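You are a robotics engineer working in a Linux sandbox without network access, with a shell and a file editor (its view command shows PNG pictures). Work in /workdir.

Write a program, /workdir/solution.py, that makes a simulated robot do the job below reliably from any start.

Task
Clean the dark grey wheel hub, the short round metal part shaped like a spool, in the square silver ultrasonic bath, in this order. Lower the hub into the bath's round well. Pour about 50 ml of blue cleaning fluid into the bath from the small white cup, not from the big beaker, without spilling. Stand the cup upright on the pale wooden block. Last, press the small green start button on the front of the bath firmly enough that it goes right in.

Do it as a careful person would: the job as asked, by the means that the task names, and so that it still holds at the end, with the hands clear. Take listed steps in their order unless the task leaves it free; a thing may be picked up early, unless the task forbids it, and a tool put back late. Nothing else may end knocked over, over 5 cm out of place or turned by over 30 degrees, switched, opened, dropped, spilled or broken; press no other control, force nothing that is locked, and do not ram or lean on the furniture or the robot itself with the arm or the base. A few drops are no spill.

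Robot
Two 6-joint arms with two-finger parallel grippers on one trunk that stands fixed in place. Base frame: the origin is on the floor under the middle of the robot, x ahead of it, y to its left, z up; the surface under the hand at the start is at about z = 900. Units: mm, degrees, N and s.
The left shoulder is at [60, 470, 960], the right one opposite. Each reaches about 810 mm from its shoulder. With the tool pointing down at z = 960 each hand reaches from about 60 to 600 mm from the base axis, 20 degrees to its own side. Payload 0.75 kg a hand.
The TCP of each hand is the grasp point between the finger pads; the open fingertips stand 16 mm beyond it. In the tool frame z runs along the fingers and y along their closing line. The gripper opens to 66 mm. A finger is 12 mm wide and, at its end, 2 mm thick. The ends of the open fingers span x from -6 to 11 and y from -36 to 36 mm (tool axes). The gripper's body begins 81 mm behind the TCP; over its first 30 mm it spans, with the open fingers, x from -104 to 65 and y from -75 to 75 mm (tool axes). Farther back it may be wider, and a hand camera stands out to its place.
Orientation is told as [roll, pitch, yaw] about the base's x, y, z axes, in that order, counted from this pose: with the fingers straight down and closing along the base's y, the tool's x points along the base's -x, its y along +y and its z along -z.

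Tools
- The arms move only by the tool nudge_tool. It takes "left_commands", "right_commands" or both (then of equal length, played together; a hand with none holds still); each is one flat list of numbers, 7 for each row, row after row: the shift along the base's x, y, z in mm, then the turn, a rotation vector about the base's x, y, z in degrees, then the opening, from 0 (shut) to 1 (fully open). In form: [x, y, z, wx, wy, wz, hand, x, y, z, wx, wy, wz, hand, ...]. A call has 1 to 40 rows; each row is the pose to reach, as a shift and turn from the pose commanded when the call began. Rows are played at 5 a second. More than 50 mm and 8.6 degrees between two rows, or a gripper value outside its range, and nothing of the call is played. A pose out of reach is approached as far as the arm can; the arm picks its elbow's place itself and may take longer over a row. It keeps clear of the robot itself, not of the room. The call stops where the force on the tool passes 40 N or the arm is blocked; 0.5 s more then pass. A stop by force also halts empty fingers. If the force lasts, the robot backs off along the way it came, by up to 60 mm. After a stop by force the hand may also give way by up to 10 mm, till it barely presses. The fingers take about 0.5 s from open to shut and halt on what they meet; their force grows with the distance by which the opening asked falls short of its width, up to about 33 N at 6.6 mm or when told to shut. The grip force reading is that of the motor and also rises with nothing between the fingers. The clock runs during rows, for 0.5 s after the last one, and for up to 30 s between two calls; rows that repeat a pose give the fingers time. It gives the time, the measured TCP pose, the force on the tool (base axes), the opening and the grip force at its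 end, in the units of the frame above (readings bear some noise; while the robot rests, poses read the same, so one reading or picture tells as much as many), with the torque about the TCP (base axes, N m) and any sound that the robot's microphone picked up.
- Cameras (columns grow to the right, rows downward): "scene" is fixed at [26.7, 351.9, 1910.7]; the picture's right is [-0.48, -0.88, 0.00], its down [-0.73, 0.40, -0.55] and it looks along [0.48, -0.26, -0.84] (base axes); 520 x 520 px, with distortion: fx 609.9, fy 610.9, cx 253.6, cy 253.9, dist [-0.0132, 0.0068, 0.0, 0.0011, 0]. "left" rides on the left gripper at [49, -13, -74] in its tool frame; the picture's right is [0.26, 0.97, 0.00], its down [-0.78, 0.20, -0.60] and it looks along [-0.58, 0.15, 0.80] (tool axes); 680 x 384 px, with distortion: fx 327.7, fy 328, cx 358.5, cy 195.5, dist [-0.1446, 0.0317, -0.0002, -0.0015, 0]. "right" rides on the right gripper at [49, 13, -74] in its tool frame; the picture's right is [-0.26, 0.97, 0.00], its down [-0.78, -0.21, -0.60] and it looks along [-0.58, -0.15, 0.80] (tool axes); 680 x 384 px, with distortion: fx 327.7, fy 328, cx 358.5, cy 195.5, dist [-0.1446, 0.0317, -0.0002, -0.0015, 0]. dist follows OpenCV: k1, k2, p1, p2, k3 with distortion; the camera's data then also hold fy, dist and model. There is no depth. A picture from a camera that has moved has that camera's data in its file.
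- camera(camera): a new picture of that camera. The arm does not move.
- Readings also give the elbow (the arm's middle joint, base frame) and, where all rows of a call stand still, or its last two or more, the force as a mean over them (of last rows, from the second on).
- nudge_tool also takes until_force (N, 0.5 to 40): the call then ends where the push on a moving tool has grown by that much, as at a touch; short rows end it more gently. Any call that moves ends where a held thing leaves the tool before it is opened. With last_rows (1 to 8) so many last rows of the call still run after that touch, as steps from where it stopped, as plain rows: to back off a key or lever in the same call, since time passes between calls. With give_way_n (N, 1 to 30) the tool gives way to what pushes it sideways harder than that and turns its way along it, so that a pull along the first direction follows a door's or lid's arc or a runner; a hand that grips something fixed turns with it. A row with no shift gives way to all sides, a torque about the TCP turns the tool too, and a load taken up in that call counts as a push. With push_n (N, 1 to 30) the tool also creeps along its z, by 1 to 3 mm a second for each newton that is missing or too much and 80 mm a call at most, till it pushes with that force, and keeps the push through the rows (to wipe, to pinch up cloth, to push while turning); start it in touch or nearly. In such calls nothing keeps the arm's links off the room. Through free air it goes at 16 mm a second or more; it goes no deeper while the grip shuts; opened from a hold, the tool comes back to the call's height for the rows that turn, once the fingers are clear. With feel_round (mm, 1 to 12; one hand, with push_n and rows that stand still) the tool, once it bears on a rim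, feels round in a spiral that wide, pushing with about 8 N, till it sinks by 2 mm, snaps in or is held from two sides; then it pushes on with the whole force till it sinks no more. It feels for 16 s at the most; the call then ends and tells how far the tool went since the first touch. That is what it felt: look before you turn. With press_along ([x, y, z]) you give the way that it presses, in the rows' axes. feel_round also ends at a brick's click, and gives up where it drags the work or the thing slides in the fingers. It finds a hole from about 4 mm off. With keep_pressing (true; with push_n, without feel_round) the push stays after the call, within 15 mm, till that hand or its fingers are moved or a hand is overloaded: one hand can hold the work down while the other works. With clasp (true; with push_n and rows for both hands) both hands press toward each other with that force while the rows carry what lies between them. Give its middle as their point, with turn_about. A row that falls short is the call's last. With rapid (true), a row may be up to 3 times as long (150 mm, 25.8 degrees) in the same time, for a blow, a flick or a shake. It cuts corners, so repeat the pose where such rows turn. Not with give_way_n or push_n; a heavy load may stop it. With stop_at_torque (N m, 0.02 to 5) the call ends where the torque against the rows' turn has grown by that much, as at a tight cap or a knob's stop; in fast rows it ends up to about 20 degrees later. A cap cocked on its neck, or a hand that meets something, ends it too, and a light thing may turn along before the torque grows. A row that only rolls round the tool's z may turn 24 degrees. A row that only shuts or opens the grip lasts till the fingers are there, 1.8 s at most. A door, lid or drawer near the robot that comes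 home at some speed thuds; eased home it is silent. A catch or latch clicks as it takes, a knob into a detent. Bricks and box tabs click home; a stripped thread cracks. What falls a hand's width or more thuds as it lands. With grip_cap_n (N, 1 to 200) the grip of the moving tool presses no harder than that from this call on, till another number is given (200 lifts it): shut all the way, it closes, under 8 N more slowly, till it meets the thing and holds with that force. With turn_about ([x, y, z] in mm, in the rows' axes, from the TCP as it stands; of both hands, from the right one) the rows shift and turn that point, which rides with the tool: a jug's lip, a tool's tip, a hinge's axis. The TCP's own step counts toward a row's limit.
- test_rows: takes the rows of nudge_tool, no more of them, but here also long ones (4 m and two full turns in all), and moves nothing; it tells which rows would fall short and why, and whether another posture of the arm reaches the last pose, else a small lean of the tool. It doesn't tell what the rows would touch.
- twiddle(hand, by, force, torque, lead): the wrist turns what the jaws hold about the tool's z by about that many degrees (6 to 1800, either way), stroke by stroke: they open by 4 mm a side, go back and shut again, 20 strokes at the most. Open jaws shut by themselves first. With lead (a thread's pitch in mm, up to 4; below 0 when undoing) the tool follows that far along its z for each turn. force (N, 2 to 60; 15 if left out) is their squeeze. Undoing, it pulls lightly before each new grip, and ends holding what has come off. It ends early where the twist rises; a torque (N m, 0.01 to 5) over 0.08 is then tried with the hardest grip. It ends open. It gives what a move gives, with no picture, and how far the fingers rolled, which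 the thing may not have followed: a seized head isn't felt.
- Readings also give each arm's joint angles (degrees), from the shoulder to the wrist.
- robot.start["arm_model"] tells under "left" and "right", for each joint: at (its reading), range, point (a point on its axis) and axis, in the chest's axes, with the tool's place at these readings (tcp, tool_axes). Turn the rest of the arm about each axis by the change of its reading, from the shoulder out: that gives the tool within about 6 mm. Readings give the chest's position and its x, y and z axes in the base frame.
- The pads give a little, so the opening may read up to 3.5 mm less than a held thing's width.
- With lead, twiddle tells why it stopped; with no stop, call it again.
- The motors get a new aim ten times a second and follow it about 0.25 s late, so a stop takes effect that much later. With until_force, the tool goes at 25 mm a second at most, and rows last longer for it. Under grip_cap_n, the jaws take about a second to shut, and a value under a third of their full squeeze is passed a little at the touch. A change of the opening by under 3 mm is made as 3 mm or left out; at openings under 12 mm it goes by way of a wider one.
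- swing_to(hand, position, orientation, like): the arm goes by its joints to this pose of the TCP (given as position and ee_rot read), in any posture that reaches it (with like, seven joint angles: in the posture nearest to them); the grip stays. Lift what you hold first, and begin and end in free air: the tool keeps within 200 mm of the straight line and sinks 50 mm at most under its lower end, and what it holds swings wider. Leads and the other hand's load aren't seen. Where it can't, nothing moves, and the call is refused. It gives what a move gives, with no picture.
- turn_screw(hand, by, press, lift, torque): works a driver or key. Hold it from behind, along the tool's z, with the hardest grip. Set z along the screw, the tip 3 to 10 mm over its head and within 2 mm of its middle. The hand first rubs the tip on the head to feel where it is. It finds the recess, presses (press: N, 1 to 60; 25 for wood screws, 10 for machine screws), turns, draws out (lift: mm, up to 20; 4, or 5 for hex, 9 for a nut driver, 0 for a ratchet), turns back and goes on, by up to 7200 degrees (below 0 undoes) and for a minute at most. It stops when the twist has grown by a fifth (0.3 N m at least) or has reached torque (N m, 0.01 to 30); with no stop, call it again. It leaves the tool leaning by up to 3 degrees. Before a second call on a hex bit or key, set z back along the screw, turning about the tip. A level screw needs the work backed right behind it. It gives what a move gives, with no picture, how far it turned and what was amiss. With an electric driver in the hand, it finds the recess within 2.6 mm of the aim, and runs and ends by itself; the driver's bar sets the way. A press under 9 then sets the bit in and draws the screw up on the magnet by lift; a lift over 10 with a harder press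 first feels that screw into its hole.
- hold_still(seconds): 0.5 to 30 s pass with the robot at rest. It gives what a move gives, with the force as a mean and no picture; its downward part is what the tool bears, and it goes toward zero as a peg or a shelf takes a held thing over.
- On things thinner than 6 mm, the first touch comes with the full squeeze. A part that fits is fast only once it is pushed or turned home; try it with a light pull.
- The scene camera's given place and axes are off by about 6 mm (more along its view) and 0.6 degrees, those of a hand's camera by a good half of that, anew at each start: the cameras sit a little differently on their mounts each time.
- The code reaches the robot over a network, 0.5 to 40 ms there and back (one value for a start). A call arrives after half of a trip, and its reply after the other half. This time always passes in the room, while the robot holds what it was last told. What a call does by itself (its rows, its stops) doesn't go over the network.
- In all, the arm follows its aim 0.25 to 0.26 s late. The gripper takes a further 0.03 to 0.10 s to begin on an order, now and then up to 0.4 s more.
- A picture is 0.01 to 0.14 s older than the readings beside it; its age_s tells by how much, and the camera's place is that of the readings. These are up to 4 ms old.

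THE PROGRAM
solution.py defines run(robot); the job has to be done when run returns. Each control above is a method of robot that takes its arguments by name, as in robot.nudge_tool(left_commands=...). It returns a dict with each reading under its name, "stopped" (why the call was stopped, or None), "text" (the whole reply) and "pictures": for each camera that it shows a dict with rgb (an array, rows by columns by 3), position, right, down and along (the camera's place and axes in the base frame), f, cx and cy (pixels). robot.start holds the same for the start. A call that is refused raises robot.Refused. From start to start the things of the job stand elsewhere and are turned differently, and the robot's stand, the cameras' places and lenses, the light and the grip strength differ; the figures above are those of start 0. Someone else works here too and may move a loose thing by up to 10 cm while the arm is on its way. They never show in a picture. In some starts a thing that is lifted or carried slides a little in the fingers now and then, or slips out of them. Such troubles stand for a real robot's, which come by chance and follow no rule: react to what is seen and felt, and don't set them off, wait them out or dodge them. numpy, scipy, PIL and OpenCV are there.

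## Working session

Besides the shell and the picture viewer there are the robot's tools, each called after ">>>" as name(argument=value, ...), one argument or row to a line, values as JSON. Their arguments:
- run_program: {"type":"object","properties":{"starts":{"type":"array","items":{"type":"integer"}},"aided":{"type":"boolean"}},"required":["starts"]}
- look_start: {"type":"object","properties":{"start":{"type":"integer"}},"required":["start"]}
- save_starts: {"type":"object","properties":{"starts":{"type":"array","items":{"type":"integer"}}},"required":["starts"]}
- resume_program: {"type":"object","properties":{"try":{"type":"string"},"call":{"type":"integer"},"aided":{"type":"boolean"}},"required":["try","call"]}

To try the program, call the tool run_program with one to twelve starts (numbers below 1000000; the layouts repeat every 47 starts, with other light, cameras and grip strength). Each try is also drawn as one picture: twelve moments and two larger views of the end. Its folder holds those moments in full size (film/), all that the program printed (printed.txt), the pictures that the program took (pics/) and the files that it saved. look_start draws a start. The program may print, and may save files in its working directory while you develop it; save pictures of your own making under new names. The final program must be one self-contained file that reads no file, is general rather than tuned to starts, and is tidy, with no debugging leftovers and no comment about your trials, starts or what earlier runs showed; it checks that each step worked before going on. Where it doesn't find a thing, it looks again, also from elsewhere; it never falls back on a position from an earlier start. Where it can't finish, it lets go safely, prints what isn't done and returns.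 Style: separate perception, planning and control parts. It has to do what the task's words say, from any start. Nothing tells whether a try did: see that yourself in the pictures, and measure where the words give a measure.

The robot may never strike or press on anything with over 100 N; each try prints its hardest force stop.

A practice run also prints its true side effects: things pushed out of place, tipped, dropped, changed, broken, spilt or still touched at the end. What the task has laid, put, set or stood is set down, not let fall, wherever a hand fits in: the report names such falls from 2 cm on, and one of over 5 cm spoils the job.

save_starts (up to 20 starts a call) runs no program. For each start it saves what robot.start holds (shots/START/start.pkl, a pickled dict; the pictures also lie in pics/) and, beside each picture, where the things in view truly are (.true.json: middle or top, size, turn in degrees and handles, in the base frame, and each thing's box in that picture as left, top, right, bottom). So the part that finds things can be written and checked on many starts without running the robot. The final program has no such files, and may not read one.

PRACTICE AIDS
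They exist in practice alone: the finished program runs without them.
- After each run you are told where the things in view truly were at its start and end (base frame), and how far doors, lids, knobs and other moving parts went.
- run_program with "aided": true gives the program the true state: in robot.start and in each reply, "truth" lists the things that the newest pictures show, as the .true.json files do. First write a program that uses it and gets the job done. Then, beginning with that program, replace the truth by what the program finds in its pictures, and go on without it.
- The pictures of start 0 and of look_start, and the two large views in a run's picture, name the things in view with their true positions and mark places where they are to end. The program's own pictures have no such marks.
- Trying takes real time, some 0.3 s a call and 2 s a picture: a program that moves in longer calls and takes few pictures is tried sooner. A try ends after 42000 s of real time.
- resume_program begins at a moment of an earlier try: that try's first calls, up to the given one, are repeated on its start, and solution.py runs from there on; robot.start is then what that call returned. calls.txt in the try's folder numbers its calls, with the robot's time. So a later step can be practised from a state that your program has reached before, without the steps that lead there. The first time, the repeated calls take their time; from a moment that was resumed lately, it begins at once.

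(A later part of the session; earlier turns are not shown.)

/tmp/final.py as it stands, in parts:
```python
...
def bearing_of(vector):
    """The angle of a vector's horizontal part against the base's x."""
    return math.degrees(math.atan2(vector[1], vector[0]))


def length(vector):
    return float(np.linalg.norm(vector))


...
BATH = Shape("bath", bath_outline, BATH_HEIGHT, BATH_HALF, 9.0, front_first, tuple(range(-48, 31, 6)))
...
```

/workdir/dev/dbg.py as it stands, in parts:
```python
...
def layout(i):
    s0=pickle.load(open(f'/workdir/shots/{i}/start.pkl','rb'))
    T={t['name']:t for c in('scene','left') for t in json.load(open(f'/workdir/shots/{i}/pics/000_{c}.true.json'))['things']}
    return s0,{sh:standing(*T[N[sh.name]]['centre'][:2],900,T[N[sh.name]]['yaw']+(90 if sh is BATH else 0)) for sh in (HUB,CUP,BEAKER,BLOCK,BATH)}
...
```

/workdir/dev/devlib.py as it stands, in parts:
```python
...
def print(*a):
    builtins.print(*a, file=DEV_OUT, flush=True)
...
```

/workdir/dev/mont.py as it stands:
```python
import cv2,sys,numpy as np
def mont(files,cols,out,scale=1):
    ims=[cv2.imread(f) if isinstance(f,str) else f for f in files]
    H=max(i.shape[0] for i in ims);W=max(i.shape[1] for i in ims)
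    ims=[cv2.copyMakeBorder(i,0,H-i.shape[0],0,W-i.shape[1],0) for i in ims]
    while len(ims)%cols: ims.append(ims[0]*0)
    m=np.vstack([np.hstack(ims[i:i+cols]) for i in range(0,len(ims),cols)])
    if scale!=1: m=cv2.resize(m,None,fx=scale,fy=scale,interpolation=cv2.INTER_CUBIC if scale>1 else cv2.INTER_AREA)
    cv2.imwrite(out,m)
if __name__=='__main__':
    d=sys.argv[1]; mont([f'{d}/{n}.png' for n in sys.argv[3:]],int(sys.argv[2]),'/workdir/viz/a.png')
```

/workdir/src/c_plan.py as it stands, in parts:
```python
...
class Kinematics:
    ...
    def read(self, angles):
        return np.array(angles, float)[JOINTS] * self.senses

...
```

```bash
cd /workdir && sed -n 1,290p src/e_job.py
```

```text
# ----------------------------------------------------------------------------
# Control: looking
# ----------------------------------------------------------------------------

LOOSE_AREA, BATH_AREA = ((170.0, -330.0), (660.0, 620.0)), ((450.0, -150.0), (830.0, 550.0))
WATCH_SPREAD = (50, 50, 3, 1, 1, 20)


def area_of(shape):
    return BATH_AREA if shape is BATH else LOOSE_AREA


class HandCamera:
    def __init__(self, robot, arm, things):
        self.robot, self.arm, self.things = robot, arm, things
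        view = View(robot.start["pictures"][arm.side])
        self.mount = true_mount(view, arm.tool, arm.width) or arm.tool.inverse() @ view.pose

    def view(self, over_cup=False):
        """A new picture; the fingers are masked unless the cup's mouth lies in front of them."""
        reply, tool = self.robot.camera(camera=self.arm.side), self.arm.tool
        view = View(reply["pictures"][self.arm.side])
        view.pose = tool @ self.mount
        if not over_cup:
            hide_fingers(view, tool, self.arm.width)
        dev_pic(self.arm, self.arm.side, reply, view, "")  # DEV
        return view


class Eyes(HandCamera):
    """The working hand's camera; each look at a standing thing also corrects the arm's readings."""

    def __init__(self, robot, arm, things):
        super().__init__(robot, arm, things)
        self.offsets = {}

    def look(self, shape, around=130.0, height=BENCH_Z, least_in_view=0.25):
        """Finds a standing thing near where it was last seen; tells whether it is there."""
        believed = self.things[shape].upright(shape.pivot)
        view = self.view(over_cup=shape is CUP and length(believed.at - self.arm.tool.at) < 70)
        sighting = locate(view, shape, self.things, believed.shifted(UP * (height - believed.at[2])), around, HAND_SPREAD)
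        dev_fit(shape, sighting)  # DEV
        doubtful = sighting.in_view < 0.7 and length((sighting.pose.at - believed.at)[:2]) > 30
        if sighting.support < (WELL_SEEN if doubtful else SEEN) or sighting.in_view < least_in_view:
            return False
        if shape is CUP: print("  fluid", measure_fluid(view, sighting.pose))  # DEV
        calibration, seen = self.arm.calibration, self.arm.tool.inverse() @ sighting.pose
        noise = np.hypot([0.6, 0.6, 1.0 + length(seen.at) / 60], sighting.doubt[[4, 3, 2]])
        calibration.learn(self.arm.q, seen, height, noise)
        pose = self.arm.tool @ seen
        self.things[shape] = pose.upright(shape.pivot) if pose.lean > 2.0 else pose
        self.offsets[shape] = calibration.offsets
        print("     offsets", calibration.offsets.round(1), "now", pose.at.round(1), round(pose.lean, 1), "doubt", sighting.doubt.round(1))  # DEV
        return True

    def recall(self, shape):
        """Goes back to the corrections that held where this thing was last looked at."""
        self.arm.calibration.offsets = self.offsets[shape]

    def held(self, shape, grip):
        """The tool in the frame of the thing that it holds, or None if that is unclear, and the picture."""
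        view = self.view(over_cup=shape is CUP)
        sighting = locate_held(view, shape, self.arm.tool, grip)
        dev_fit(shape, sighting, "held")  # DEV
        return sighting.pose.inverse() @ self.arm.tool if sighting.support > SEEN else None, view


class Watch(HandCamera):
    """The idle hand's camera, which stands still and tells whether things have been moved."""

    def __init__(self, robot, arm, things):
        super().__init__(robot, arm, things)
        self.noted = {}

    def park(self):
        """Turns the camera to the bath and the block, and the bench round them."""
        kinematics, offsets = self.arm.kinematics, np.arange(-90, 91, 30)
        groups = [self.things[shape].place(lattice(offsets, offsets, heights))
                  for shape, heights in ((BATH, (40, 140)), (BLOCK, (20, 100))) if shape in self.things]
        self.arm.swing(kinematics.inverse(plan_watch(kinematics, self.view(), self.mount, groups)))
        self.noted = {}

    def note(self, shape):
        """Keeps where this camera is as judged by a thing that the working hand has just looked at."""
        view, believed = self.view(), self.things[shape].upright(shape.pivot)
        yaws = [bearing_of(believed.axes[:, 0]) + turned for turned in (-5, 0, 5)]
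        sighting = locate(view, shape, self.things, believed, 70.0, (50, 50, 20, 3, 3, 6), yaws)
        dev_fit(shape, sighting, "note")  # DEV
        self.noted.pop(shape, None)
        if sighting.support > SEEN:
            self.noted[shape] = believed @ sighting.pose.inverse() @ view.pose, sighting.support

    def view_by(self, shape, hidden):
        view = self.view()
        view.pose = self.noted[shape][0]
        for points in hidden:
            view.hide(points)
        dev_pose(view)  # DEV
        return view

    def moved(self, shape, hidden):
        """Tells whether a noted thing now stands elsewhere, and takes up its new place."""
        if shape not in self.noted:
            return False
        view, believed, support = self.view_by(shape, hidden), self.things[shape].upright(shape.pivot), self.noted[shape][1]
        sighting = refine(view, shape, believed, WATCH_SPREAD, 4)
        dev_fit(shape, sighting, "check")  # DEV
        if sighting.support < 0.85 * support:
            found = search(view, shape, self.things, believed.at[:2] - 120, believed.at[:2] + 120, [BENCH_Z], WATCH_SPREAD)
            dev_fit(shape, found, "search")  # DEV
            if found.support > max(sighting.support + 0.1, SEEN) and found.in_view > 0.3:
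                sighting = found
        if sighting.support < SEEN or length((sighting.pose.at - believed.at)[:2]) < 6:
            return False
        self.things[shape] = standing(*sighting.pose.at[:2], believed.at[2], bearing_of(sighting.pose.axes[:, 0]))
        return True

    def sees_cup_on_block(self):
        if BLOCK not in self.noted:
            return False
        sighting = refine(self.view_by(BLOCK, []), CUP, self.things[CUP].upright(), (15, 15, 3, 2, 2, 1), 8)
        dev_fit(CUP, sighting, "stands")  # DEV
        return sighting.support > SEEN and on_block(self.things[BLOCK], sighting.pose)


def on_block(block, cup):
    x, y, z = block.upright(BLOCK.pivot).local(cup.at)
    return cup.lean < 8 and abs(z - BLOCK_HEIGHT) < 12 and np.all(np.abs([x, y]) < BLOCK_HALF - 12)


# ----------------------------------------------------------------------------
# Control: the steps of the job
# ----------------------------------------------------------------------------

DOSE, DOSE_SHORTFALL = 50.0, 12.0
POUR_RATE, POUR_MARGIN = 35.0, 16.0
BRISK = 3.0
HUB_FORCE, CUP_FORCE = 200.0, 16.0
FIRM_PINCH, LEAST_PINCH = 7.8, 6.0  # mm of the bearing between the fingers
PRESS_DEPTH, PRESS_STEP = 7.0, 4.0  # the button clicks early; one step more takes it right in
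MOST_CUP_TURN = 10.0  # a cup that turns farther in the fingers as it is lifted is taken anew
DOWNWARD_VIEWS, ROLLED_VIEWS, WELL_VIEWS = (5, 15, -5, 25, 35), (45, 55, 65, 75, 35), (20, 25, 30)  # tilts of the hand


def required(plan, what):
    if plan is None:
        raise Setback("there is no way to " + what)
    return plan


class Job:
    def __init__(self, robot):
        self.robot, self.things, self.surveys = robot, {}, []
        self.arm = Arm(robot, "left")
        self.kinematics = self.arm.kinematics
        self.eyes, self.watch = Eyes(robot, self.arm, self.things), Watch(robot, Arm(robot, "right"), self.things)
        self.side = 1  # to which side of the arm's plane the hand swings when it holds the cup
        self.held = self.grip = self.grip_width = self.clear_spot = None
        self.full = self.volume = self.ending = None

    # Finding things

    def survey(self, shapes):
        """Finds things roughly with the scene camera, with the arm out of its sight lines."""
        aside = self.kinematics.swung(self.arm.home, 45.0)
        if self.things:
            self.arm.travel(aside, HUB_TRAVEL_Z)
        else:
            self.arm.swing(self.kinematics.inverse(aside))
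        reply = self.robot.camera(camera="scene")
        view = View(reply["pictures"]["scene"])
        self.surveys.append(view)
        dev_pic(self.arm, "scene", reply, view, "")  # DEV
        for shape in shapes:
            sighting = search(view, shape, self.things, *area_of(shape), [BENCH_Z], SCENE_SPREAD)
            dev_fit(shape, sighting)  # DEV
            self.things.pop(shape, None)
            if sighting.support > SEEN:
                self.things[shape] = sighting.pose

    def turn_to(self, point, distance, tilts, side=0):
        """Brings the hand's camera to see a point; tells whether there is a way to."""
        pose = plan_view(self.kinematics, self.eyes.mount, self.things, point, distance, tilts, side)
        if pose:
            self.arm.travel(pose, TRAVEL_Z)
        return pose is not None

    def sweep(self, shape):
        """Seeks a thing all over the bench with the hand's camera."""
        (low, high), sightings = np.array(area_of(shape)), []
        for share in (0.75, 0.5, 0.25):
            point = np.array([(low[0] + high[0]) / 2, low[1] + share * (high[1] - low[1]), BENCH_Z])
            if self.turn_to(point, 380, DOWNWARD_VIEWS):
                corners, heights = np.clip([point[:2] - 260, point[:2] + 260], low, high), BENCH_Z + np.array([0, -18, 18])
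                sightings.append(search(self.eyes.view(), shape, self.things, *corners, heights, HAND_SPREAD))
                dev_fit(shape, sightings[-1], "sweep")  # DEV
        if sightings and best_seen(sightings).support > SEEN:
            self.things[shape] = best_seen(sightings).pose

    def visit(self, shape, distance, side=0, height=BENCH_Z):
        """Looks at a thing from close by; tells whether it is there."""
        point = self.things[shape].place(shape.pivot * 0.7)
        turned = side and self.turn_to(point, distance, ROLLED_VIEWS, side) or self.turn_to(point, distance, DOWNWARD_VIEWS)
        return turned and self.eyes.look(shape, height=height)

    def find(self, shape, distance, side=0):
        """Visits a thing; if it is not where it was, seeks it from above and then all over the bench."""
        for seek in (None, lambda: self.survey([shape]), lambda: self.sweep(shape)):
            if seek:
                seek()
            if shape in self.things and self.visit(shape, distance, side):
                return
        raise Setback("the %s is nowhere to be seen" % shape.name)

    def confirm(self, shape):
        """Looks at the thing that the hand is closing in on; it must not have gone from its place."""
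        former = self.things[shape]
        if not self.eyes.look(shape, around=20.0) or length((self.things[shape].at - former.at)[:2]) > 12:
            raise Setback("the %s is no longer where it was" % shape.name)

    def in_the_way(self):
        """What the working hand and its load hide from the watching camera."""
        tool = self.arm.tool
        return [hand_points(tool, self.arm.width), (tool @ self.grip.inverse()).place(CUP_BODY if self.held is CUP else HUB_BODY)]

    # Taking and letting go

    def take(self, shape, force, width):
        """Shuts the fingers on a thing and lifts it."""
        arm = self.arm
        arm.grip(force)
        print("width", arm.width, arm.reply["left_grasp_force"])  # DEV
        if abs(arm.width - width) > 5:
            raise Setback("the fingers have missed the " + shape.name)
        self.held, self.grip, self.grip_width = shape, self.things.pop(shape).inverse() @ arm.tool, arm.width
        self.note_clear_spot()
        arm.move(arm.tool.shifted(30 * UP), pace=0.6)
        self.check_grip()

    def note_clear_spot(self):
        """Keeps the place under the held thing, and the hand's heading, in case it has to be set down."""
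        tool = self.arm.tool
        self.clear_spot = np.r_[(tool @ self.grip.inverse()).at[:2], BENCH_Z], bearing_of(tool.axes[:, 2])

    def check_grip(self):
        """Sees how the held thing sits now; if the picture is unclear, the fingers must not have felt it slide."""
        if self.arm.width < 20:
            raise Setback("the %s has slipped out" % self.held.name)
        grip, view = self.eyes.held(self.held, self.grip)
        if grip:
            self.grip, self.grip_width = grip, self.arm.width
        elif abs(self.arm.width - self.grip_width) > 1.0:
            raise Setback("the %s has slid in the fingers" % self.held.name)
        print("     grip", self.grip.at.round(1), "tilt %.1f" % (180 - self.grip.lean), "width", self.arm.width, "t", self.arm.reply["t"], "pinch", pinched_height(self.grip))  # DEV
        return view

    def release(self, opening):
        """The motion that lets go of the thing where it stands."""
        self.things[self.held], self.held = self.arm.tool @ self.grip.inverse(), None
        return Motion(self.arm).relax().fingers(opening, 1)

    def let_go(self):
        """Sets down what the hand still holds on the last clear spot, and draws the hand back."""
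        arm = self.arm
        if self.held and arm.width > 20:
            self.eyes.recall(self.held)
            spot, heading = self.clear_spot
            for _ in range(2):
                arm.travel(turned_to(self.grip, heading).shifted(spot + 25 * UP), HUB_TRAVEL_Z, within=3.0)
                self.grip = self.eyes.held(self.held, self.grip)[0] or self.grip
            arm.lower(turned_to(self.grip, heading).shifted(spot))
            arm.perform(self.release(FULL_OPENING), free=False)
        self.held = None
        motion = Motion(arm).fingers(FULL_OPENING, 1)
        arm.perform(motion.through(withdrawn(self.kinematics, arm.tool)) if arm.tool.at[2] < TRAVEL_Z else motion)

    # The steps

    def look_round(self):
        self.survey([BATH, BEAKER, CUP, HUB, BLOCK])
        self.find(BATH, 400)
        if not self.succeeds(lambda: self.find(BEAKER, 280)):
            self.things.pop(BEAKER, None)
        self.watch.park()

    def take_hub(self, tilt):
        arm, things = self.arm, self.things
        self.find(HUB, 220)
        if not (CUP in things and self.eyes.look(CUP, around=30.0, least_in_view=0.5)):
            self.find(CUP, 260)
```

```bash
cd /workdir && sed -n 290,540p src/e_job.py
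```

```text
            self.find(CUP, 260)
            self.find(HUB, 220)
        grip = hub_grip(required(plan_hub_grip(self.kinematics, things, tilt), "reach the hub"), tilt)
        arm.move(backed(on(things[HUB], grip), 45, 15), within=3.0)
        self.confirm(HUB)
        arm.opening = HUB_OPENING
        arm.move(backed(on(things[HUB], grip), 0, 15), within=1.5)
        self.confirm(HUB)
        for _ in range(5):
            arm.move(backed(on(things[HUB], grip), 0, 7), within=1.3)
            arm.move(backed(on(things[HUB], grip), 0, -2.5), free=False)
            self.confirm(HUB)
            print("  off", (about_z(-bearing_of(grip.axes[:, 2])) @ (arm.tool.at - on(things[HUB], grip).at)).round(1), "pinch", pinched_height(things[HUB].inverse() @ arm.tool))  # DEV
            if pinched_height(things[HUB].inverse() @ arm.tool) > FIRM_PINCH:
                break
        self.take(HUB, HUB_FORCE, 2 * BEARING_RADIUS - 1)
        self.check_pinch()

    def check_pinch(self):
        if pinched_height(self.grip) < LEAST_PINCH:
            raise Setback("the hub sits badly in the fingers")

    def way_into_well(self, grip):
        return required(plan_well(self.kinematics, self.things[BATH], grip, self.side)[1], "reach into the well")

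    def lower_hub(self):
        arm, things = self.arm, self.things
        if BATH not in things:
            self.find(BATH, 400)
        if self.sees_hub_in_well():
            return
        if CUP in things:
            self.side = (plan_cup_grip(self.kinematics, things) or (0, 1))[1]
        if not (self.turn_to(things[BATH].place([-50.0, 0.0, 90.0]), 260, WELL_VIEWS) and self.eyes.look(BATH)):
            self.find(BATH, 400)
        self.watch.note(BATH)
        self.take_hub(required(plan_hub_tilt(self.kinematics, things[BATH], self.side), "reach into the well"))
        self.eyes.recall(BATH)
        low_way = plan_low_carry(self.kinematics, things, arm.tool, self.grip) if {CUP, BEAKER} <= set(things) else []
        print("  low way", [p.at.round(0) for p in low_way])  # DEV
        if low_way:
            arm.move(*low_way)
            self.note_clear_spot()
            self.check_grip()
            self.check_pinch()
        for _ in range(3):
            arm.travel(self.way_into_well(self.grip)[0], HUB_TRAVEL_Z, pace=1.8)
            self.check_grip()
            if not self.watch.moved(BATH, self.in_the_way()):
                break
        way = self.way_into_well(self.grip)
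        arm.move(*way[:-1], pace=0.8, slack=20.0)
        if not arm.lower(way[-1]):
            arm.move(*way[-2::-1], pace=0.8, slack=20.0)
            raise Setback("the well's floor does not bear the hub")
        self.check_grip()
        arm.perform(self.release(HUB_OPENING + 4), free=False)
        arm.move(*way[-2:1:-1], way[0], pace=0.8, slack=20.0)
        arm.opening = FULL_OPENING
        if not self.sees_hub_in_well():
            raise Setback("the hub is not to be seen in the well")

    def sees_hub_in_well(self):
        """Looks for the hub standing in the well and, failing that, from above for it lying there."""
        floor = self.things[BATH].upright().shifted(WELL_FLOOR_Z * UP)
        if length(self.things.setdefault(HUB, floor).at - floor.at) > BATH_HALF:
            return False
        if any(self.visit(HUB, distance, side, floor.at[2]) for distance, side in ((240, self.side), (260, 0))):
            return length(self.things[HUB].at - floor.at) < WELL_FLOOR_RADIUS
        self.survey([HUB])
        lying = HUB not in self.things and new_in_well(self.surveys[0], self.surveys[-1], self.things[BATH])
        if lying:
            self.things[HUB] = lying.shifted((2 * HUB_RADIUS - HUB_TOP_Z) * UP)
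        return bool(lying)

    def take_cup(self):
        arm, things = self.arm, self.things
        self.find(BLOCK, 220, self.side)
        self.watch.note(BLOCK)
        self.find(BATH, 260, self.side)
        self.watch.note(BATH)
        self.find(CUP, 200, self.side)
        heading, self.side = required(plan_cup_grip(self.kinematics, things, (self.side, -self.side)), "reach the cup")
        grip = cup_grip(heading)
        required(plan_ending(self.kinematics, things, grip, self.side), "reach the block and the button")
        arm.travel(backed(on(things[CUP], grip), 20, 70), TRAVEL_Z, within=3.0)
        self.confirm(CUP)
        for back, up, within in ((50, 20, 2.0), (30, 0, 1.2), (0, 0, 1.2)):
            arm.move(backed(on(things[CUP], grip), back, up), within=within, pace=0.5)
            self.confirm(CUP)
            print("  off", (backed(on(things[CUP], grip), back, up).local(arm.tool.at)).round(1))  # DEV
        self.take(CUP, CUP_FORCE, 2 * CUP_FOOT_RADIUS + 2)

    def gauge(self):
        """Measures the fluid in the held cup."""
        view = self.check_grip()
        self.volume = required(measure_fluid(view, self.arm.tool @ self.grip.inverse()), "see the fluid")
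        print("  fluid", round(self.volume, 1), "cup lean", round((self.arm.tool @ self.grip.inverse()).lean, 1), dev_true("cup", "tilt"))  # DEV

    def aim_pour(self):
        """Brings the cup over the well; gives the pour."""
        arm, kinematics = self.arm, self.kinematics
        self.eyes.recall(BATH)
        for _ in range(3):
            first, last = tilt_keeping(self.volume), tilt_leaving((self.full or self.volume) - DOSE)
            tilts = [first - POUR_MARGIN, first - 3, (first + last) / 2, last + 1]
            pour = required(plan_pour(kinematics, self.things, self.grip, self.side, tilts), "pour into the well")
            arm.travel(before_pour(kinematics, pour), TRAVEL_Z, pace=0.9)
            self.gauge()
            slid = length(self.grip.at - pour.grip.at) + abs(self.grip.lean - pour.grip.lean)
            if not self.watch.moved(BATH, self.in_the_way()) and slid < 5:
                break
        self.plan_ending()
        return pour

    def plan_ending(self):
        """Plans beforehand what follows the pour, so that the filled bath is started without delay."""
        self.watch.moved(BLOCK, self.in_the_way())
        self.ending = required(plan_ending(self.kinematics, self.things, self.grip, self.side), "reach the block and the button")

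    def stand_poses(self):
        return stand_poses(self.kinematics, self.grip, self.ending.spot, self.ending.heading)

    def tip(self, pour):
        """Tips the cup till it keeps just what is to stay in it, rights it and carries it over the block."""
        arm = self.arm
        arm.move(replace(pour, grip=self.grip).tool(tilt_keeping(self.volume) - POUR_MARGIN), within=3.0, pace=0.5, slack=35.0)
        self.check_grip()
        print("  cup lean", round((self.arm.tool @ self.grip.inverse()).lean, 1), dev_true("cup", "tilt"))  # DEV
        if not self.stand_poses():
            self.plan_ending()
        pour, last = Pour(arm.tool, self.grip, self.side), tilt_leaving(self.full - DOSE)
        say("POUR t", arm.reply["t"], "V %.1f last %.1f" % (self.volume, last))  # DEV
        last = dev_last(tilt_keeping(self.volume) - POUR_MARGIN, last)  # DEV
        motion = Motion(arm).relax().roll(pour.tool(last), POUR_RATE).hold(3).roll(pour.tool(last - POUR_MARGIN), 50.0)
        over = self.stand_poses()[0]
        lifted, bent = after_pour(self.kinematics, pour, min(arm.wary_bend + 3, self.kinematics.bend(over)))
        motion.straight(lifted, BRISK).hold(2).straight(bent, BRISK)
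        self.eyes.recall(BLOCK)
        arm.move(*route(self.kinematics, motion.tool, over, TRAVEL_Z), pace=BRISK, slack=TRAVEL_SLACK, after=motion)

    def pour(self):
        self.take_cup()
        if abs(self.grip.lean - cup_grip(0.0).lean) > MOST_CUP_TURN:
            self.let_go()
            self.take_cup()
        self.gauge()
        dev_checkpoint(self, "pour")  # DEV
        pour = self.aim_pour()
        self.full = self.full or self.volume
        for _ in range(3):
            self.tip(pour)
            self.gauge()
            say("LEFT %.1f poured %.1f" % (self.volume, self.full - self.volume), "t", self.arm.reply["t"])  # DEV
            if DEV_DRY: return  # DEV
            if self.full - self.volume > DOSE - DOSE_SHORTFALL or self.volume < 5:
                return
            self.eyes.recall(BATH)
            self.arm.travel(before_pour(self.kinematics, replace(pour, grip=self.grip)), TRAVEL_Z, pace=2.0)
            if self.watch.moved(BATH, self.in_the_way()):
                pour = self.aim_pour()
        raise Setback("too little has been poured")

    def stand_cup(self):
        arm, kinematics = self.arm, self.kinematics
        if not self.held:
            self.take_cup()
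        for _ in range(4):
            poses = not self.watch.moved(BLOCK, self.in_the_way()) and self.stand_poses()
            if poses and length((arm.tool.at - poses[0].at)[:2]) < 25:
                break
            self.plan_ending()
            self.eyes.recall(BLOCK)
            arm.travel(self.stand_poses()[0], TRAVEL_Z)
            self.check_grip()
        else:
            raise Setback("the cup does not come over the block")
        if not arm.lower(poses[1], pace=1.0):
            raise Setback("the block does not bear the cup")
        arm.move(withdrawn(kinematics, arm.tool), pace=1.5, slack=30.0, after=self.release(FULL_OPENING))
        self.eyes.recall(BATH)
        arm.travel(before_button(self.things[BATH].upright(), self.ending.press), TRAVEL_Z - 30, pace=BRISK)
        if not self.watch.sees_cup_on_block() and not (self.visit(CUP, 220, 0, BENCH_Z + BLOCK_HEIGHT)
                                                       and on_block(self.things[BLOCK], self.things[CUP])):
            raise Setback("the cup is not seen standing on the block")
        arm.clicked = False

    def press_button(self):
        arm, things, axes = self.arm, self.things, self.ending.press
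        if arm.clicked:
            return
        if BATH not in things:
            self.find(BATH, 400)
        for _ in range(3):
            ready = before_button(things[BATH].upright(), axes)
            if length(arm.tool.at - ready.at) > 25:
                arm.travel(ready, TRAVEL_Z)
            if not self.eyes.look(BATH, around=20.0):
                self.find(BATH, 400)
                axes = required(plan_press(self.kinematics, things)[1], "reach the button")
            elif length(arm.tool.at - before_button(things[BATH], axes).at) < 30:
                break
        else:
            raise Setback("the button is not to be seen")
        bath = things[BATH]
        further = PRESS_STEP * bath.axes[:, 0]
        motion = Motion(arm).fingers(0.0).through(press_pose(bath, axes, -14.0))
        arm.perform(motion.through(press_pose(bath, axes, PRESS_DEPTH), pace=0.6), free=False, grip_cap_n=200.0)
        for _ in range(3):
            say("PRESS", _, bath.local(arm.tool.at).round(1) - bath.local(press_pose(bath, axes).at).round(1), arm.clicked, arm.reply["left_force"], "t", arm.reply["t"])  # DEV
            if arm.clicked:
                break
            arm.perform(Motion(arm).push(further), free=False)
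        arm.perform(Motion(arm).push(further).through(before_button(bath, axes), pace=1.5))
        if not arm.clicked:
            raise Setback("the button has not clicked")

    def succeeds(self, action):
        try:
            action()
        except Exception as setback:  # whatever has gone wrong, the hand still has to let go safely
            print("Setback:", setback)
            say("SETBACK", self.arm.reply["t"], setback)  # DEV
            return False
        return True

    def attempt(self, step, tries):
        """Tries a step till it works; after a setback the hand lets go and draws back."""
        for _ in range(tries):
            if self.succeeds(step):
                return True
            if not any(self.succeeds(self.let_go) for _ in range(3)):
                break
        return False


def run(robot):
    job = Job(robot)
    steps = [("find the bath", job.look_round, 2), ("lower the hub into the well", job.lower_hub, 5),
             ("pour the fluid", job.pour, 4), ("stand the cup on the block", job.stand_cup, 2),
             ("press the start button", job.press_button, 3)]
    for done, (_, step, tries) in enumerate(steps):
        if not job.attempt(step, tries):
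            print("Not done:", "; ".join(name for name, _, _ in steps[done:]))
            say("NOT DONE", steps[done][0])  # DEV
            return
    print("Done: hub in the well, %.0f ml poured, cup on the block, start button pressed." % (job.full - job.volume))
    say("DONE t", job.arm.reply["t"])  # DEV
```

```bash
cd /workdir && ls dev && cat dev/build.py dev/dbg.py dev/sub.py && cat dev/hooks.py 2>/dev/null | head -120
```

```text
base.py
build.py
cal_bath.py
cupgrips.py
dbg.py
devlib.py
dry.py
e1.py
e2.py
e3.py
false.py
far.py
fine.py
fits.py
fl.py
fl2.py
force.py
force_lying.py
force_regrip.py
fric.py
gap.py
held.py
hubgrips.py
hubwidth.py
kchk.py
kin.py
leads.py
m1.py
m2.py
m3.py
m4.py
m5.py
mk.sh
mont.py
mv.py
mvs.py
rows.py
scn.py
show.py
slides.py
sub.py
t2.py
t3.py
t_change.py
t_held.py
t_held2.py
t_hubheld.py
t_look.py
t_low.py
t_near.py
t_near2.py
t_plan.py
t_pour.py
t_press.py
t_scene.py
t_well.py
top.py
track.py
vis.py
x_calm.py
x_hub.py
x_ik.py
x_pour.py
x_press.py
x_stop.py
x_watch.py
zoom.py
import sys,glob,base64,pickle
# usage: build.py [final] [extra.py ...] [ckpt.pkl]
args=sys.argv[1:]; final='final' in args
parts=[open(f).read() for f in sorted(glob.glob('/workdir/src/*.py'))]
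if final:
    text='\n\n'.join(parts); text=''.join(l for l in text.splitlines(True) if '# DEV' not in l)
else:
    text='\n\n'.join(parts+[open('/workdir/dev/devlib.py').read()]+[open(a).read() for a in args if a.endswith('.py')])
    ck=[a for a in args if a.endswith('.pkl')]
    if ck:
        b=open(ck[0],'rb').read(); print('call',pickle.loads(b)['calls'])
        text+='\ndef run(robot):\n    resumed(dev_restore(robot,%r))\n'%base64.b64encode(b).decode()
    text+='''
_run = run
def run(robot):
    try: _run(Counted(robot))
    finally: dev_dump()
'''
open('/workdir/solution.py','w').write(text)
compile(text,'solution.py','exec')
import sys,json,pickle,time,glob
sys.path.insert(0,'/workdir/dev')
from mont import mont
exec(''.join(open(f).read() for f in sorted(glob.glob('/workdir/src/*.py'))))
np.set_printoptions(linewidth=200,suppress=True)
N={'hub':'wheel hub with a proud bearing','cup':'degreaser cup','beaker':'beaker of cleaning fluid','block':'pine offcut','bath':'ultrasonic bath'}
SH={s.name:s for s in (HUB,CUP,BEAKER,BLOCK,BATH)}
def draw(v,outline_of,pose,size=380,crop=True,gamma=1,im=None):
    o=outline_of(pose.local(v.pose.at)); px,n=trace(v,pose,o); off,st=nearest_edges(v,px,n,o[:,6].astype(int),2); ok=(abs(off)<1)&(st>FAINT_EDGE); sh=v.shows(px)
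    if im is None: im=(255*(v.rgb[...,::-1]/255)**gamma).astype('uint8')
    if crop and sh.any():
        c=(px[sh].max(0)+px[sh].min(0))/2; h=(px[sh].max(0)-px[sh].min(0)).max()*.65; s=size/2/h; M=np.array([[s,0,size/2-s*c[0]],[0,s,size/2-s*c[1]]])
        im=cv2.warpAffine(im,M,(size,size),flags=cv2.INTER_CUBIC); px=px@M[:,:2].T+M[:,2]
    im=im.copy()
    for p,k,s in zip(px,ok,sh): cv2.circle(im,(int(p[0]*16),int(p[1]*16)),20,(255,128,0) if not s else (0,255,0) if k else (0,0,255),-1,cv2.LINE_AA,4)
    return im
def layout(i):
    s0=pickle.load(open(f'/workdir/shots/{i}/start.pkl','rb'))
    T={t['name']:t for c in('scene','left') for t in json.load(open(f'/workdir/shots/{i}/pics/000_{c}.true.json'))['things']}
    return s0,{sh:standing(*T[N[sh.name]]['centre'][:2],900,T[N[sh.name]]['yaw']+(90 if sh is BATH else 0)) for sh in (HUB,CUP,BEAKER,BLOCK,BATH)}
def rundir(run): return run if '/' in str(run) else sorted(glob.glob('/workdir/runs/%03d_start%s'%(int(str(run).split('.')[0]),str(run).split('.')[1] if '.' in str(run) else '*')))[0]
def load(run): return pickle.load(open(rundir(run)+'/log.pkl','rb'))
def pics(run): return [e for e in load(run) if e['kind']=='pic']
def view_of(e):
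    p=dict(e['pic']); p['rgb']=cv2.imdecode(p['rgb'],1); v=View(p); v.pose=Pose(*e['pose'])
    if e['camera']!='scene': hide_fingers(v,Pose(*e['tool']),e['width'])
    return v
def sheet(ims,cols,out='/workdir/viz/a.png',scale=1):
    h=max(i.shape[0] for i in ims); w=max(i.shape[1] for i in ims); rows=-(-len(ims)//cols); S=np.zeros((rows*h,cols*w,3),np.uint8)
    for k,i in enumerate(ims): S[k//cols*h:k//cols*h+i.shape[0],k%cols*w:k%cols*w+i.shape[1]]=i
    cv2.imwrite(out,cv2.resize(S,None,fx=scale,fy=scale,interpolation=cv2.INTER_AREA) if scale!=1 else S)
def sub(p,old,new):
    s=open(p).read(); assert s.count(old)==1,(p,old,s.count(old)); open(p,'w').write(s.replace(old,new))
H,V,P,C,J=['/workdir/src/'+n for n in('a_head.py','b_percep.py','c_plan.py','d_control.py','e_job.py')]
```

>>> save_starts(
  starts=[40,41,42,43,44,45,46,93,140,187],
)

```text
shots/40: start.pkl, pics/000_scene.true.json, pics/000_right.true.json, pics/000_left.true.json
shots/41: start.pkl, pics/000_scene.true.json, pics/000_right.true.json, pics/000_left.true.json
shots/42: start.pkl, pics/000_scene.true.json, pics/000_right.true.json, pics/000_left.true.json
shots/43: start.pkl, pics/000_scene.true.json, pics/000_right.true.json, pics/000_left.true.json
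shots/44: start.pkl, pics/000_scene.true.json, pics/000_right.true.json, pics/000_left.true.json
shots/45: start.pkl, pics/000_scene.true.json, pics/000_right.true.json, pics/000_left.true.json
shots/46: start.pkl, pics/000_scene.true.json, pics/000_right.true.json, pics/000_left.true.json
shots/93: start.pkl, pics/000_scene.true.json, pics/000_right.true.json, pics/000_left.true.json
shots/140: start.pkl, pics/000_scene.true.json, pics/000_right.true.json, pics/000_left.true.json
shots/187: start.pkl, pics/000_scene.true.json, pics/000_right.true.json, pics/000_left.true.json
```

>>> look_start(
  start=46,
)

```text
t: 0.0
left_position: [300.6, 470.1, 1157.7]
left_ee_rot: [-0.1, 0.4, -0.1]
left_force: [0.1, 0.1, -1.2]
left_wrist_torque: [0.04, -0.04, -0.01]
left_width: 66.0
left_grasp_force: 0.0
left_joint angles: [-0.1, -19.3, 0.0, 90.9, 0.1, 108.8, -0.2]
left_elbow: [16.8, 469.9, 1262.8]
right_position: [300.4, -469.7, 1157.4]
right_ee_rot: [0.1, 0.6, -0.1]
right_force: [-0.1, 0.5, 1.0]
right_wrist_torque: [0.02, -0.03, 0.0]
right_width: 66.0
right_grasp_force: 0.0
right_joint angles: [0.0, -19.2, 0.0, 90.9, 0.1, 108.9, 0.1]
right_elbow: [17.0, -469.7, 1263.1]
chest position: [-0.1, -0.0, 960.1]
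chest axes: [[1.0, 0.0, 0.0], [0.0, 1.0, 0.0], [0.0, 0.0, 1.0]]
pictures: runs/034_start46/pics/000_scene.png, runs/034_start46/pics/000_right.png, runs/034_start46/pics/000_left.png
```

View /workdir/runs/034_start46/pics/000_scene.png

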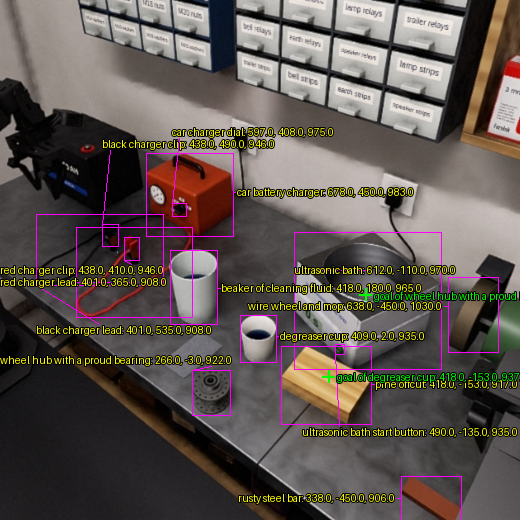

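```bash
cd /workdir && cat dev/devlib.py && cat > /tmp/a.py <<'E'
exec(open('/workdir/dev/dbg.py').read())
for i in list(range(47))+[93,140,187]:
    s,T=layout(i)
    p=s['pictures']['scene']
    print(i,' '.join('%s(%d,%d,%d)'%(sh.name,*T[sh].at[:2],bearing_of(T[sh].axes[:,0])) for sh in T),'cam',np.round(p['position']), 'dL %d dR %d'%(length(T[BATH].at[:2]-[60,470]),length(T[BATH].at[:2]-[60,-470])))
E
python3 /tmp/a.py
```

```text
import pickle
np.set_printoptions(linewidth=220, suppress=True)
DEVLOG = []
NAMES={'hub':'wheel hub with a proud bearing','cup':'degreaser cup','beaker':'beaker of cleaning fluid','block':'pine offcut','bath':'ultrasonic bath'}
def dev_move(arm, part):
    r = arm.reply
    DEVLOG.append(dict(kind='move', side=arm.side, cmd=np.array(part), q=arm.q, sag=arm.sag.copy(), friction=arm.friction.copy(), offsets=arm.calibration.offsets.copy(), opening=arm.opening,
                       reply={k: v for k, v in r.items() if k not in ('pictures', 'text', 'truth', 'arm_model')}))
    odd = {k: v for k, v in r.items() if 'reach' in k or 'sound' in k or (k == 'stopped' and v)}
    if odd: print('  !!', r['t'], odd)
def dev_err(arm, goal, n):
    t = arm.tool
    DEVLOG.append(dict(kind='err', n=n, dp=t.at - goal.at, dr=turn_vector(t.axes @ goal.axes.T), at=goal.at))
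    if DEV_VERBOSE: print('   mv%d' % n, goal.at.round(0), 'err', (t.at - goal.at).round(1), turn_vector(t.axes @ goal.axes.T).round(1), 'lead', (arm.command - arm.q).round(1), 'F', arm.reply.get(arm.side + '_mean force'), 'w', arm.width)
def dev_pic(arm, camera, reply, view, tag):
    pic = dict(reply['pictures'][camera]); pic['rgb'] = cv2.imencode('.png', np.asarray(pic['rgb'], np.uint8))[1]
    DEVLOG.append(dict(kind='pic', camera=camera, pic=pic, q=arm.q, offsets=arm.calibration.offsets.copy(), width=arm.width, t=arm.reply['t'], tag=tag,
                       pose=(view.pose.at, view.pose.axes), tool=(arm.tool.at, arm.tool.axes), truth=reply.get('truth'), fits=[]))
def dev_fit(shape, sighting, note=''):
    pics = [e for e in DEVLOG if e['kind'] == 'pic']; e = pics[-1]
    e['fits'].append((shape.name, sighting.pose.at, sighting.pose.axes, sighting.support, sighting.in_view, note))
    T = {t['name']: t for t in e['truth'] or []}; t = T.get(NAMES[shape.name]); err = ''
    if t: err = 'true %s err %s' % (t['centre'], (sighting.pose.at - [*t['centre'][:2], t['foot_top_z'][0]]).round(0))
    print(' p%d %s %s %s at %s lean %.1f sup %.2f view %.2f %s' % (len(pics) - 1, e['camera'], shape.name, note, sighting.pose.at.round(1), sighting.pose.lean, sighting.support, sighting.in_view, err))
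def dev_dump():
    pickle.dump(DEVLOG, open('log.pkl', 'wb'))
DEV_VERBOSE = False
class Counted:
    def __init__(s, robot): s._r = robot; s.calls = 0
    def __getattr__(s, name):
        a = getattr(s._r, name)
        if name in ('start', 'Refused'): return a
        def call(*x, **k):
            s.calls += 1
            return a(*x, **k)
        return call
def dev_plain(v):
    if isinstance(v, Pose): return ('__pose', v.at, v.axes)
    return v
def dev_checkpoint(job, name):
    def arm(a): return dict(vars={k: v for k, v in vars(a).items() if k not in ('robot', 'kinematics', 'calibration', 'reply')}, kin=vars(a.kinematics), cal={k: v for k, v in vars(a.calibration).items() if k != 'kinematics'}, reply={k: v for k, v in a.reply.items() if k not in ('pictures', 'truth')})
    def plain(d): return {k: dev_plain(v) for k, v in d.items() if isinstance(v, (Pose, int, float, bool, str, np.ndarray, np.generic, type(None)))}
    state = dict(arm=arm(job.arm), other=arm(job.other), eyes=plain(vars(job.eyes)), job=plain(vars(job)), things={s.name: dev_plain(p) for s, p in job.things.items()}, calls=job.arm.robot.calls)
    pickle.dump(state, open('ckpt_%s.pkl' % name, 'wb')); print('CHECKPOINT', name, 'call', job.arm.robot.calls, 't', job.arm.reply['t'])
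def dev_restore(robot, blob):
    import base64
    st = pickle.loads(base64.b64decode(blob))
    def un(v): return Pose(v[1], v[2]) if isinstance(v, tuple) and v and v[0] == '__pose' else v
    def make(cls, d):
        o = cls.__new__(cls); vars(o).update({k: un(v) for k, v in d.items()}); return o
    def arm(d):
        k = make(Kinematics, d['kin']); return make(Arm, dict(d['vars'], robot=robot, kinematics=k, calibration=make(Calibration, dict(d['cal'], kinematics=k)), reply=d['reply']))
    a = arm(st['arm']); shapes = {s.name: s for s in (HUB, CUP, BEAKER, BLOCK, BATH)}; things = {shapes[n]: un(p) for n, p in st['things'].items()}
    eyes = make(Eyes, dict(st['eyes'], robot=robot, arm=a, things=things)); robot.calls = st['calls']
    return make(Job, dict(st['job'], arm=a, other=arm(st['other']), kinematics=a.kinematics, eyes=eyes, things=things))
import builtins
DEV_OUT = open('out.txt', 'w')
def say(*a):
    builtins.print(*a); builtins.print(*a, file=DEV_OUT, flush=True)
def print(*a):
    builtins.print(*a, file=DEV_OUT, flush=True)
DEV_DRY = False
def dev_last(start, last): return start + 3 if DEV_DRY else last
def dev_pose(view): [e for e in DEVLOG if e['kind'] == 'pic'][-1]['pose'] = (view.pose.at, view.pose.axes)
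def dev_checkpoint(job, name): print('CHECKPOINT', name, 'call', job.robot.calls, 't', job.arm.reply['t'])
def dev_true(name, key):
    e = [e for e in DEVLOG if e['kind'] == 'pic'][-1]
    return 'true', {t['name']: t for t in e['truth'] or []}.get(NAMES[name], {}).get(key)
0 hub(323,132,-153) cup(503,85,18) beaker(468,430,90) block(335,-29,12) bath(727,265,-21) cam [  27.  352. 1911.] dL 697 dR 992
1 hub(276,215,82) cup(373,142,-171) beaker(418,380,90) block(477,-117,79) bath(581,247,-1) cam [-324.  334. 2167.] dL 566 dR 886
2 hub(304,142,-8) cup(496,-6,54) beaker(418,330,90) block(287,-102,-165) bath(670,187,-18) cam [-458.  703. 1757.] dL 672 dR 896
3 hub(308,50,142) cup(413,79,157) beaker(468,330,90) block(369,-111,-96) bath(697,195,-5) cam [-108.  727. 2068.] dL 693 dR 920
4 hub(272,101,65) cup(461,-15,-42) beaker(418,330,90) block(476,-155,36) bath(616,150,0) cam [  28.  571. 1788.] dL 641 dR 832
5 hub(313,223,-1) cup(415,65,-111) beaker(418,380,90) block(311,-48,-8) bath(616,200,0) cam [  49.  528. 1828.] dL 618 dR 870
6 hub(251,119,112) cup(415,-11,-160) beaker(418,280,90) block(446,-209,-92) bath(627,48,-13) cam [-147.  515. 1707.] dL 706 dR 767
7 hub(309,169,3) cup(311,75,72) beaker(418,380,90) block(451,-65,-84) bath(646,183,-2) cam [-492.  661. 1763.] dL 652 dR 877
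8 hub(289,196,97) cup(438,114,-128) beaker(418,380,90) block(289,-27,102) bath(628,256,-18) cam [-175.  537. 1635.] dL 606 dR 921
9 hub(307,212,171) cup(460,129,167) beaker(418,380,90) block(272,50,-59) bath(649,183,2) cam [-377.  680. 1893.] dL 655 dR 879
10 hub(310,259,-48) cup(425,111,88) beaker(418,430,90) block(449,-82,-92) bath(616,250,0) cam [-158.  501. 1698.] dL 597 dR 909
11 hub(371,128,-2) cup(497,102,-131) beaker(468,380,90) block(323,-11,121) bath(702,207,-7) cam [-126.  772. 2005.] dL 693 dR 933
12 hub(322,116,141) cup(514,61,87) beaker(418,380,90) block(293,-73,-26) bath(692,261,-14) cam [-199.  707. 2013.] dL 665 dR 966
13 hub(311,75,130) cup(446,16,5) beaker(468,380,90) block(497,-145,-77) bath(643,134,-18) cam [-358.  752. 1837.] dL 672 dR 839
14 hub(302,170,-161) cup(263,33,132) beaker(418,330,90) block(450,-93,-173) bath(557,145,7) cam [-309. -894. 1761.] dL 593 dR 790
15 hub(260,208,31) cup(455,167,66) beaker(418,480,90) block(441,36,-3) bath(719,267,-9) cam [-321.  322. 1602.] dL 689 dR 988
16 hub(264,292,-117) cup(283,189,179) beaker(418,480,90) block(403,29,160) bath(705,297,-9) cam [-280.  318. 1672.] dL 667 dR 1002
17 hub(271,68,-71) cup(495,-4,-20) beaker(418,280,90) block(302,-75,160) bath(684,136,3) cam [ 129. -578. 1823.] dL 707 dR 869
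18 hub(301,226,96) cup(400,132,147) beaker(418,430,90) block(316,-22,175) bath(634,307,-6) cam [-243.  287. 1749.] dL 596 dR 966
19 hub(290,211,-87) cup(339,86,-109) beaker(418,380,90) block(399,-33,170) bath(640,77,-5) cam [-187.  773. 1976.] dL 700 dR 797
20 hub(278,153,-21) cup(424,77,17) beaker(418,380,90) block(457,-133,64) bath(657,290,3) cam [  66.  568. 1801.] dL 623 dR 966
21 hub(326,185,29) cup(477,145,-167) beaker(468,380,90) block(367,-75,-171) bath(652,144,1) cam [ -31.  602. 1701.] dL 675 dR 852
22 hub(260,89,4) cup(389,85,29) beaker(418,380,90) block(279,-66,150) bath(579,98,-20) cam [-246.  466. 1662.] dL 638 dR 769
23 hub(253,96,-151) cup(384,26,-145) beaker(418,280,90) block(267,-121,75) bath(616,100,0) cam [-121.  838. 1974.] dL 667 dR 796
24 hub(286,90,144) cup(468,121,-147) beaker(418,380,90) block(260,-116,94) bath(674,178,6) cam [  48. -696. 1650.] dL 679 dR 892
25 hub(313,224,9) cup(449,138,144) beaker(418,380,90) block(276,61,-156) bath(616,200,0) cam [-270.  448. 1608.] dL 618 dR 870
26 hub(369,74,96) cup(501,80,-14) beaker(468,330,90) block(364,-85,97) bath(708,172,-24) cam [  93.  586. 1786.] dL 713 dR 912
27 hub(306,112,161) cup(503,204,32) beaker(468,380,90) block(330,-53,-58) bath(688,165,-2) cam [ 108.  627. 1765.] dL 698 dR 893
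28 hub(274,95,-152) cup(433,187,164) beaker(418,380,90) block(474,-41,-174) bath(660,157,-13) cam [-442.  741. 1760.] dL 676 dR 867
29 hub(282,113,-37) cup(498,37,32) beaker(418,380,90) block(283,-65,144) bath(667,299,-1) cam [-362.  429. 1442.] dL 630 dR 979
30 hub(345,171,-84) cup(352,262,179) beaker(468,430,90) block(438,1,-80) bath(698,168,-12) cam [  85.  390. 1923.] dL 705 dR 902
31 hub(249,124,-178) cup(402,183,168) beaker(418,380,90) block(316,-45,31) bath(575,166,6) cam [-284.  613. 2064.] dL 598 dR 818
32 hub(293,183,-33) cup(401,86,46) beaker(418,380,90) block(329,-65,-140) bath(644,125,-14) cam [ -83.  629. 2150.] dL 678 dR 833
33 hub(294,119,-14) cup(413,151,-18) beaker(418,380,90) block(324,-26,-76) bath(579,191,2) cam [  34. -618. 1744.] dL 589 dR 840
34 hub(270,69,79) cup(404,134,-170) beaker(418,330,90) block(397,-95,62) bath(714,202,-18) cam [-109.  576. 1651.] dL 706 dR 937
35 hub(249,165,17) cup(360,128,31) beaker(418,330,90) block(464,-120,-42) bath(701,219,-24) cam [ 221.  682. 1753.] dL 688 dR 941
36 hub(364,131,171) cup(483,52,-165) beaker(518,380,90) block(513,-88,-9) bath(676,139,-12) cam [-333.  623. 1958.] dL 699 dR 866
37 hub(274,93,-167) cup(443,109,115) beaker(418,330,90) block(292,-39,-9) bath(676,224,-7) cam [-171.  538. 1635.] dL 663 dR 927
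38 hub(350,171,-14) cup(519,74,-122) beaker(468,430,90) block(342,-19,-141) bath(666,250,0) cam [  -8.  374. 1884.] dL 644 dR 941
39 hub(341,195,145) cup(308,80,164) beaker(468,380,90) block(478,-85,-74) bath(679,258,2) cam [ -69.  574. 2184.] dL 654 dR 955
40 hub(284,78,73) cup(425,110,46) beaker(418,280,90) block(404,-149,-166) bath(652,142,-23) cam [ -84.  480. 1774.] dL 676 dR 851
41 hub(328,148,-125) cup(494,127,-71) beaker(468,430,90) block(375,-6,156) bath(674,199,10) cam [-284.  541. 2062.] dL 671 dR 908
42 hub(283,-77,112) cup(416,12,161) beaker(418,180,90) block(266,-227,102) bath(608,91,-3) cam [-147. -542. 1692.] dL 666 dR 784
43 hub(277,239,-166) cup(422,182,110) beaker(418,430,90) block(286,101,-116) bath(605,235,9) cam [-207.  432. 1716.] dL 593 dR 891
44 hub(287,126,-178) cup(415,132,-37) beaker(418,380,90) block(330,-85,-9) bath(682,230,-17) cam [-274.  722. 1944.] dL 666 dR 936
45 hub(279,203,53) cup(432,154,13) beaker(418,380,90) block(350,-30,22) bath(669,134,-18) cam [  65.  538. 1824.] dL 695 dR 857
46 hub(266,-3,79) cup(409,2,-55) beaker(418,180,90) block(418,-153,-86) bath(612,-110,-20) cam [-166. -456. 1739.] dL 800 dR 659
93 hub(266,-3,79) cup(409,2,-55) beaker(418,180,90) block(418,-153,-86) bath(612,-110,-20) cam [  76.  875. 2020.] dL 800 dR 659
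140 hub(266,-3,79) cup(409,2,-55) beaker(418,180,90) block(418,-153,-86) bath(612,-110,-20) cam [-238. 1240. 2083.] dL 800 dR 659
187 hub(266,-3,79) cup(409,2,-55) beaker(418,180,90) block(418,-153,-86) bath(612,-110,-20) cam [-426. -563. 1960.] dL 800 dR 659
```

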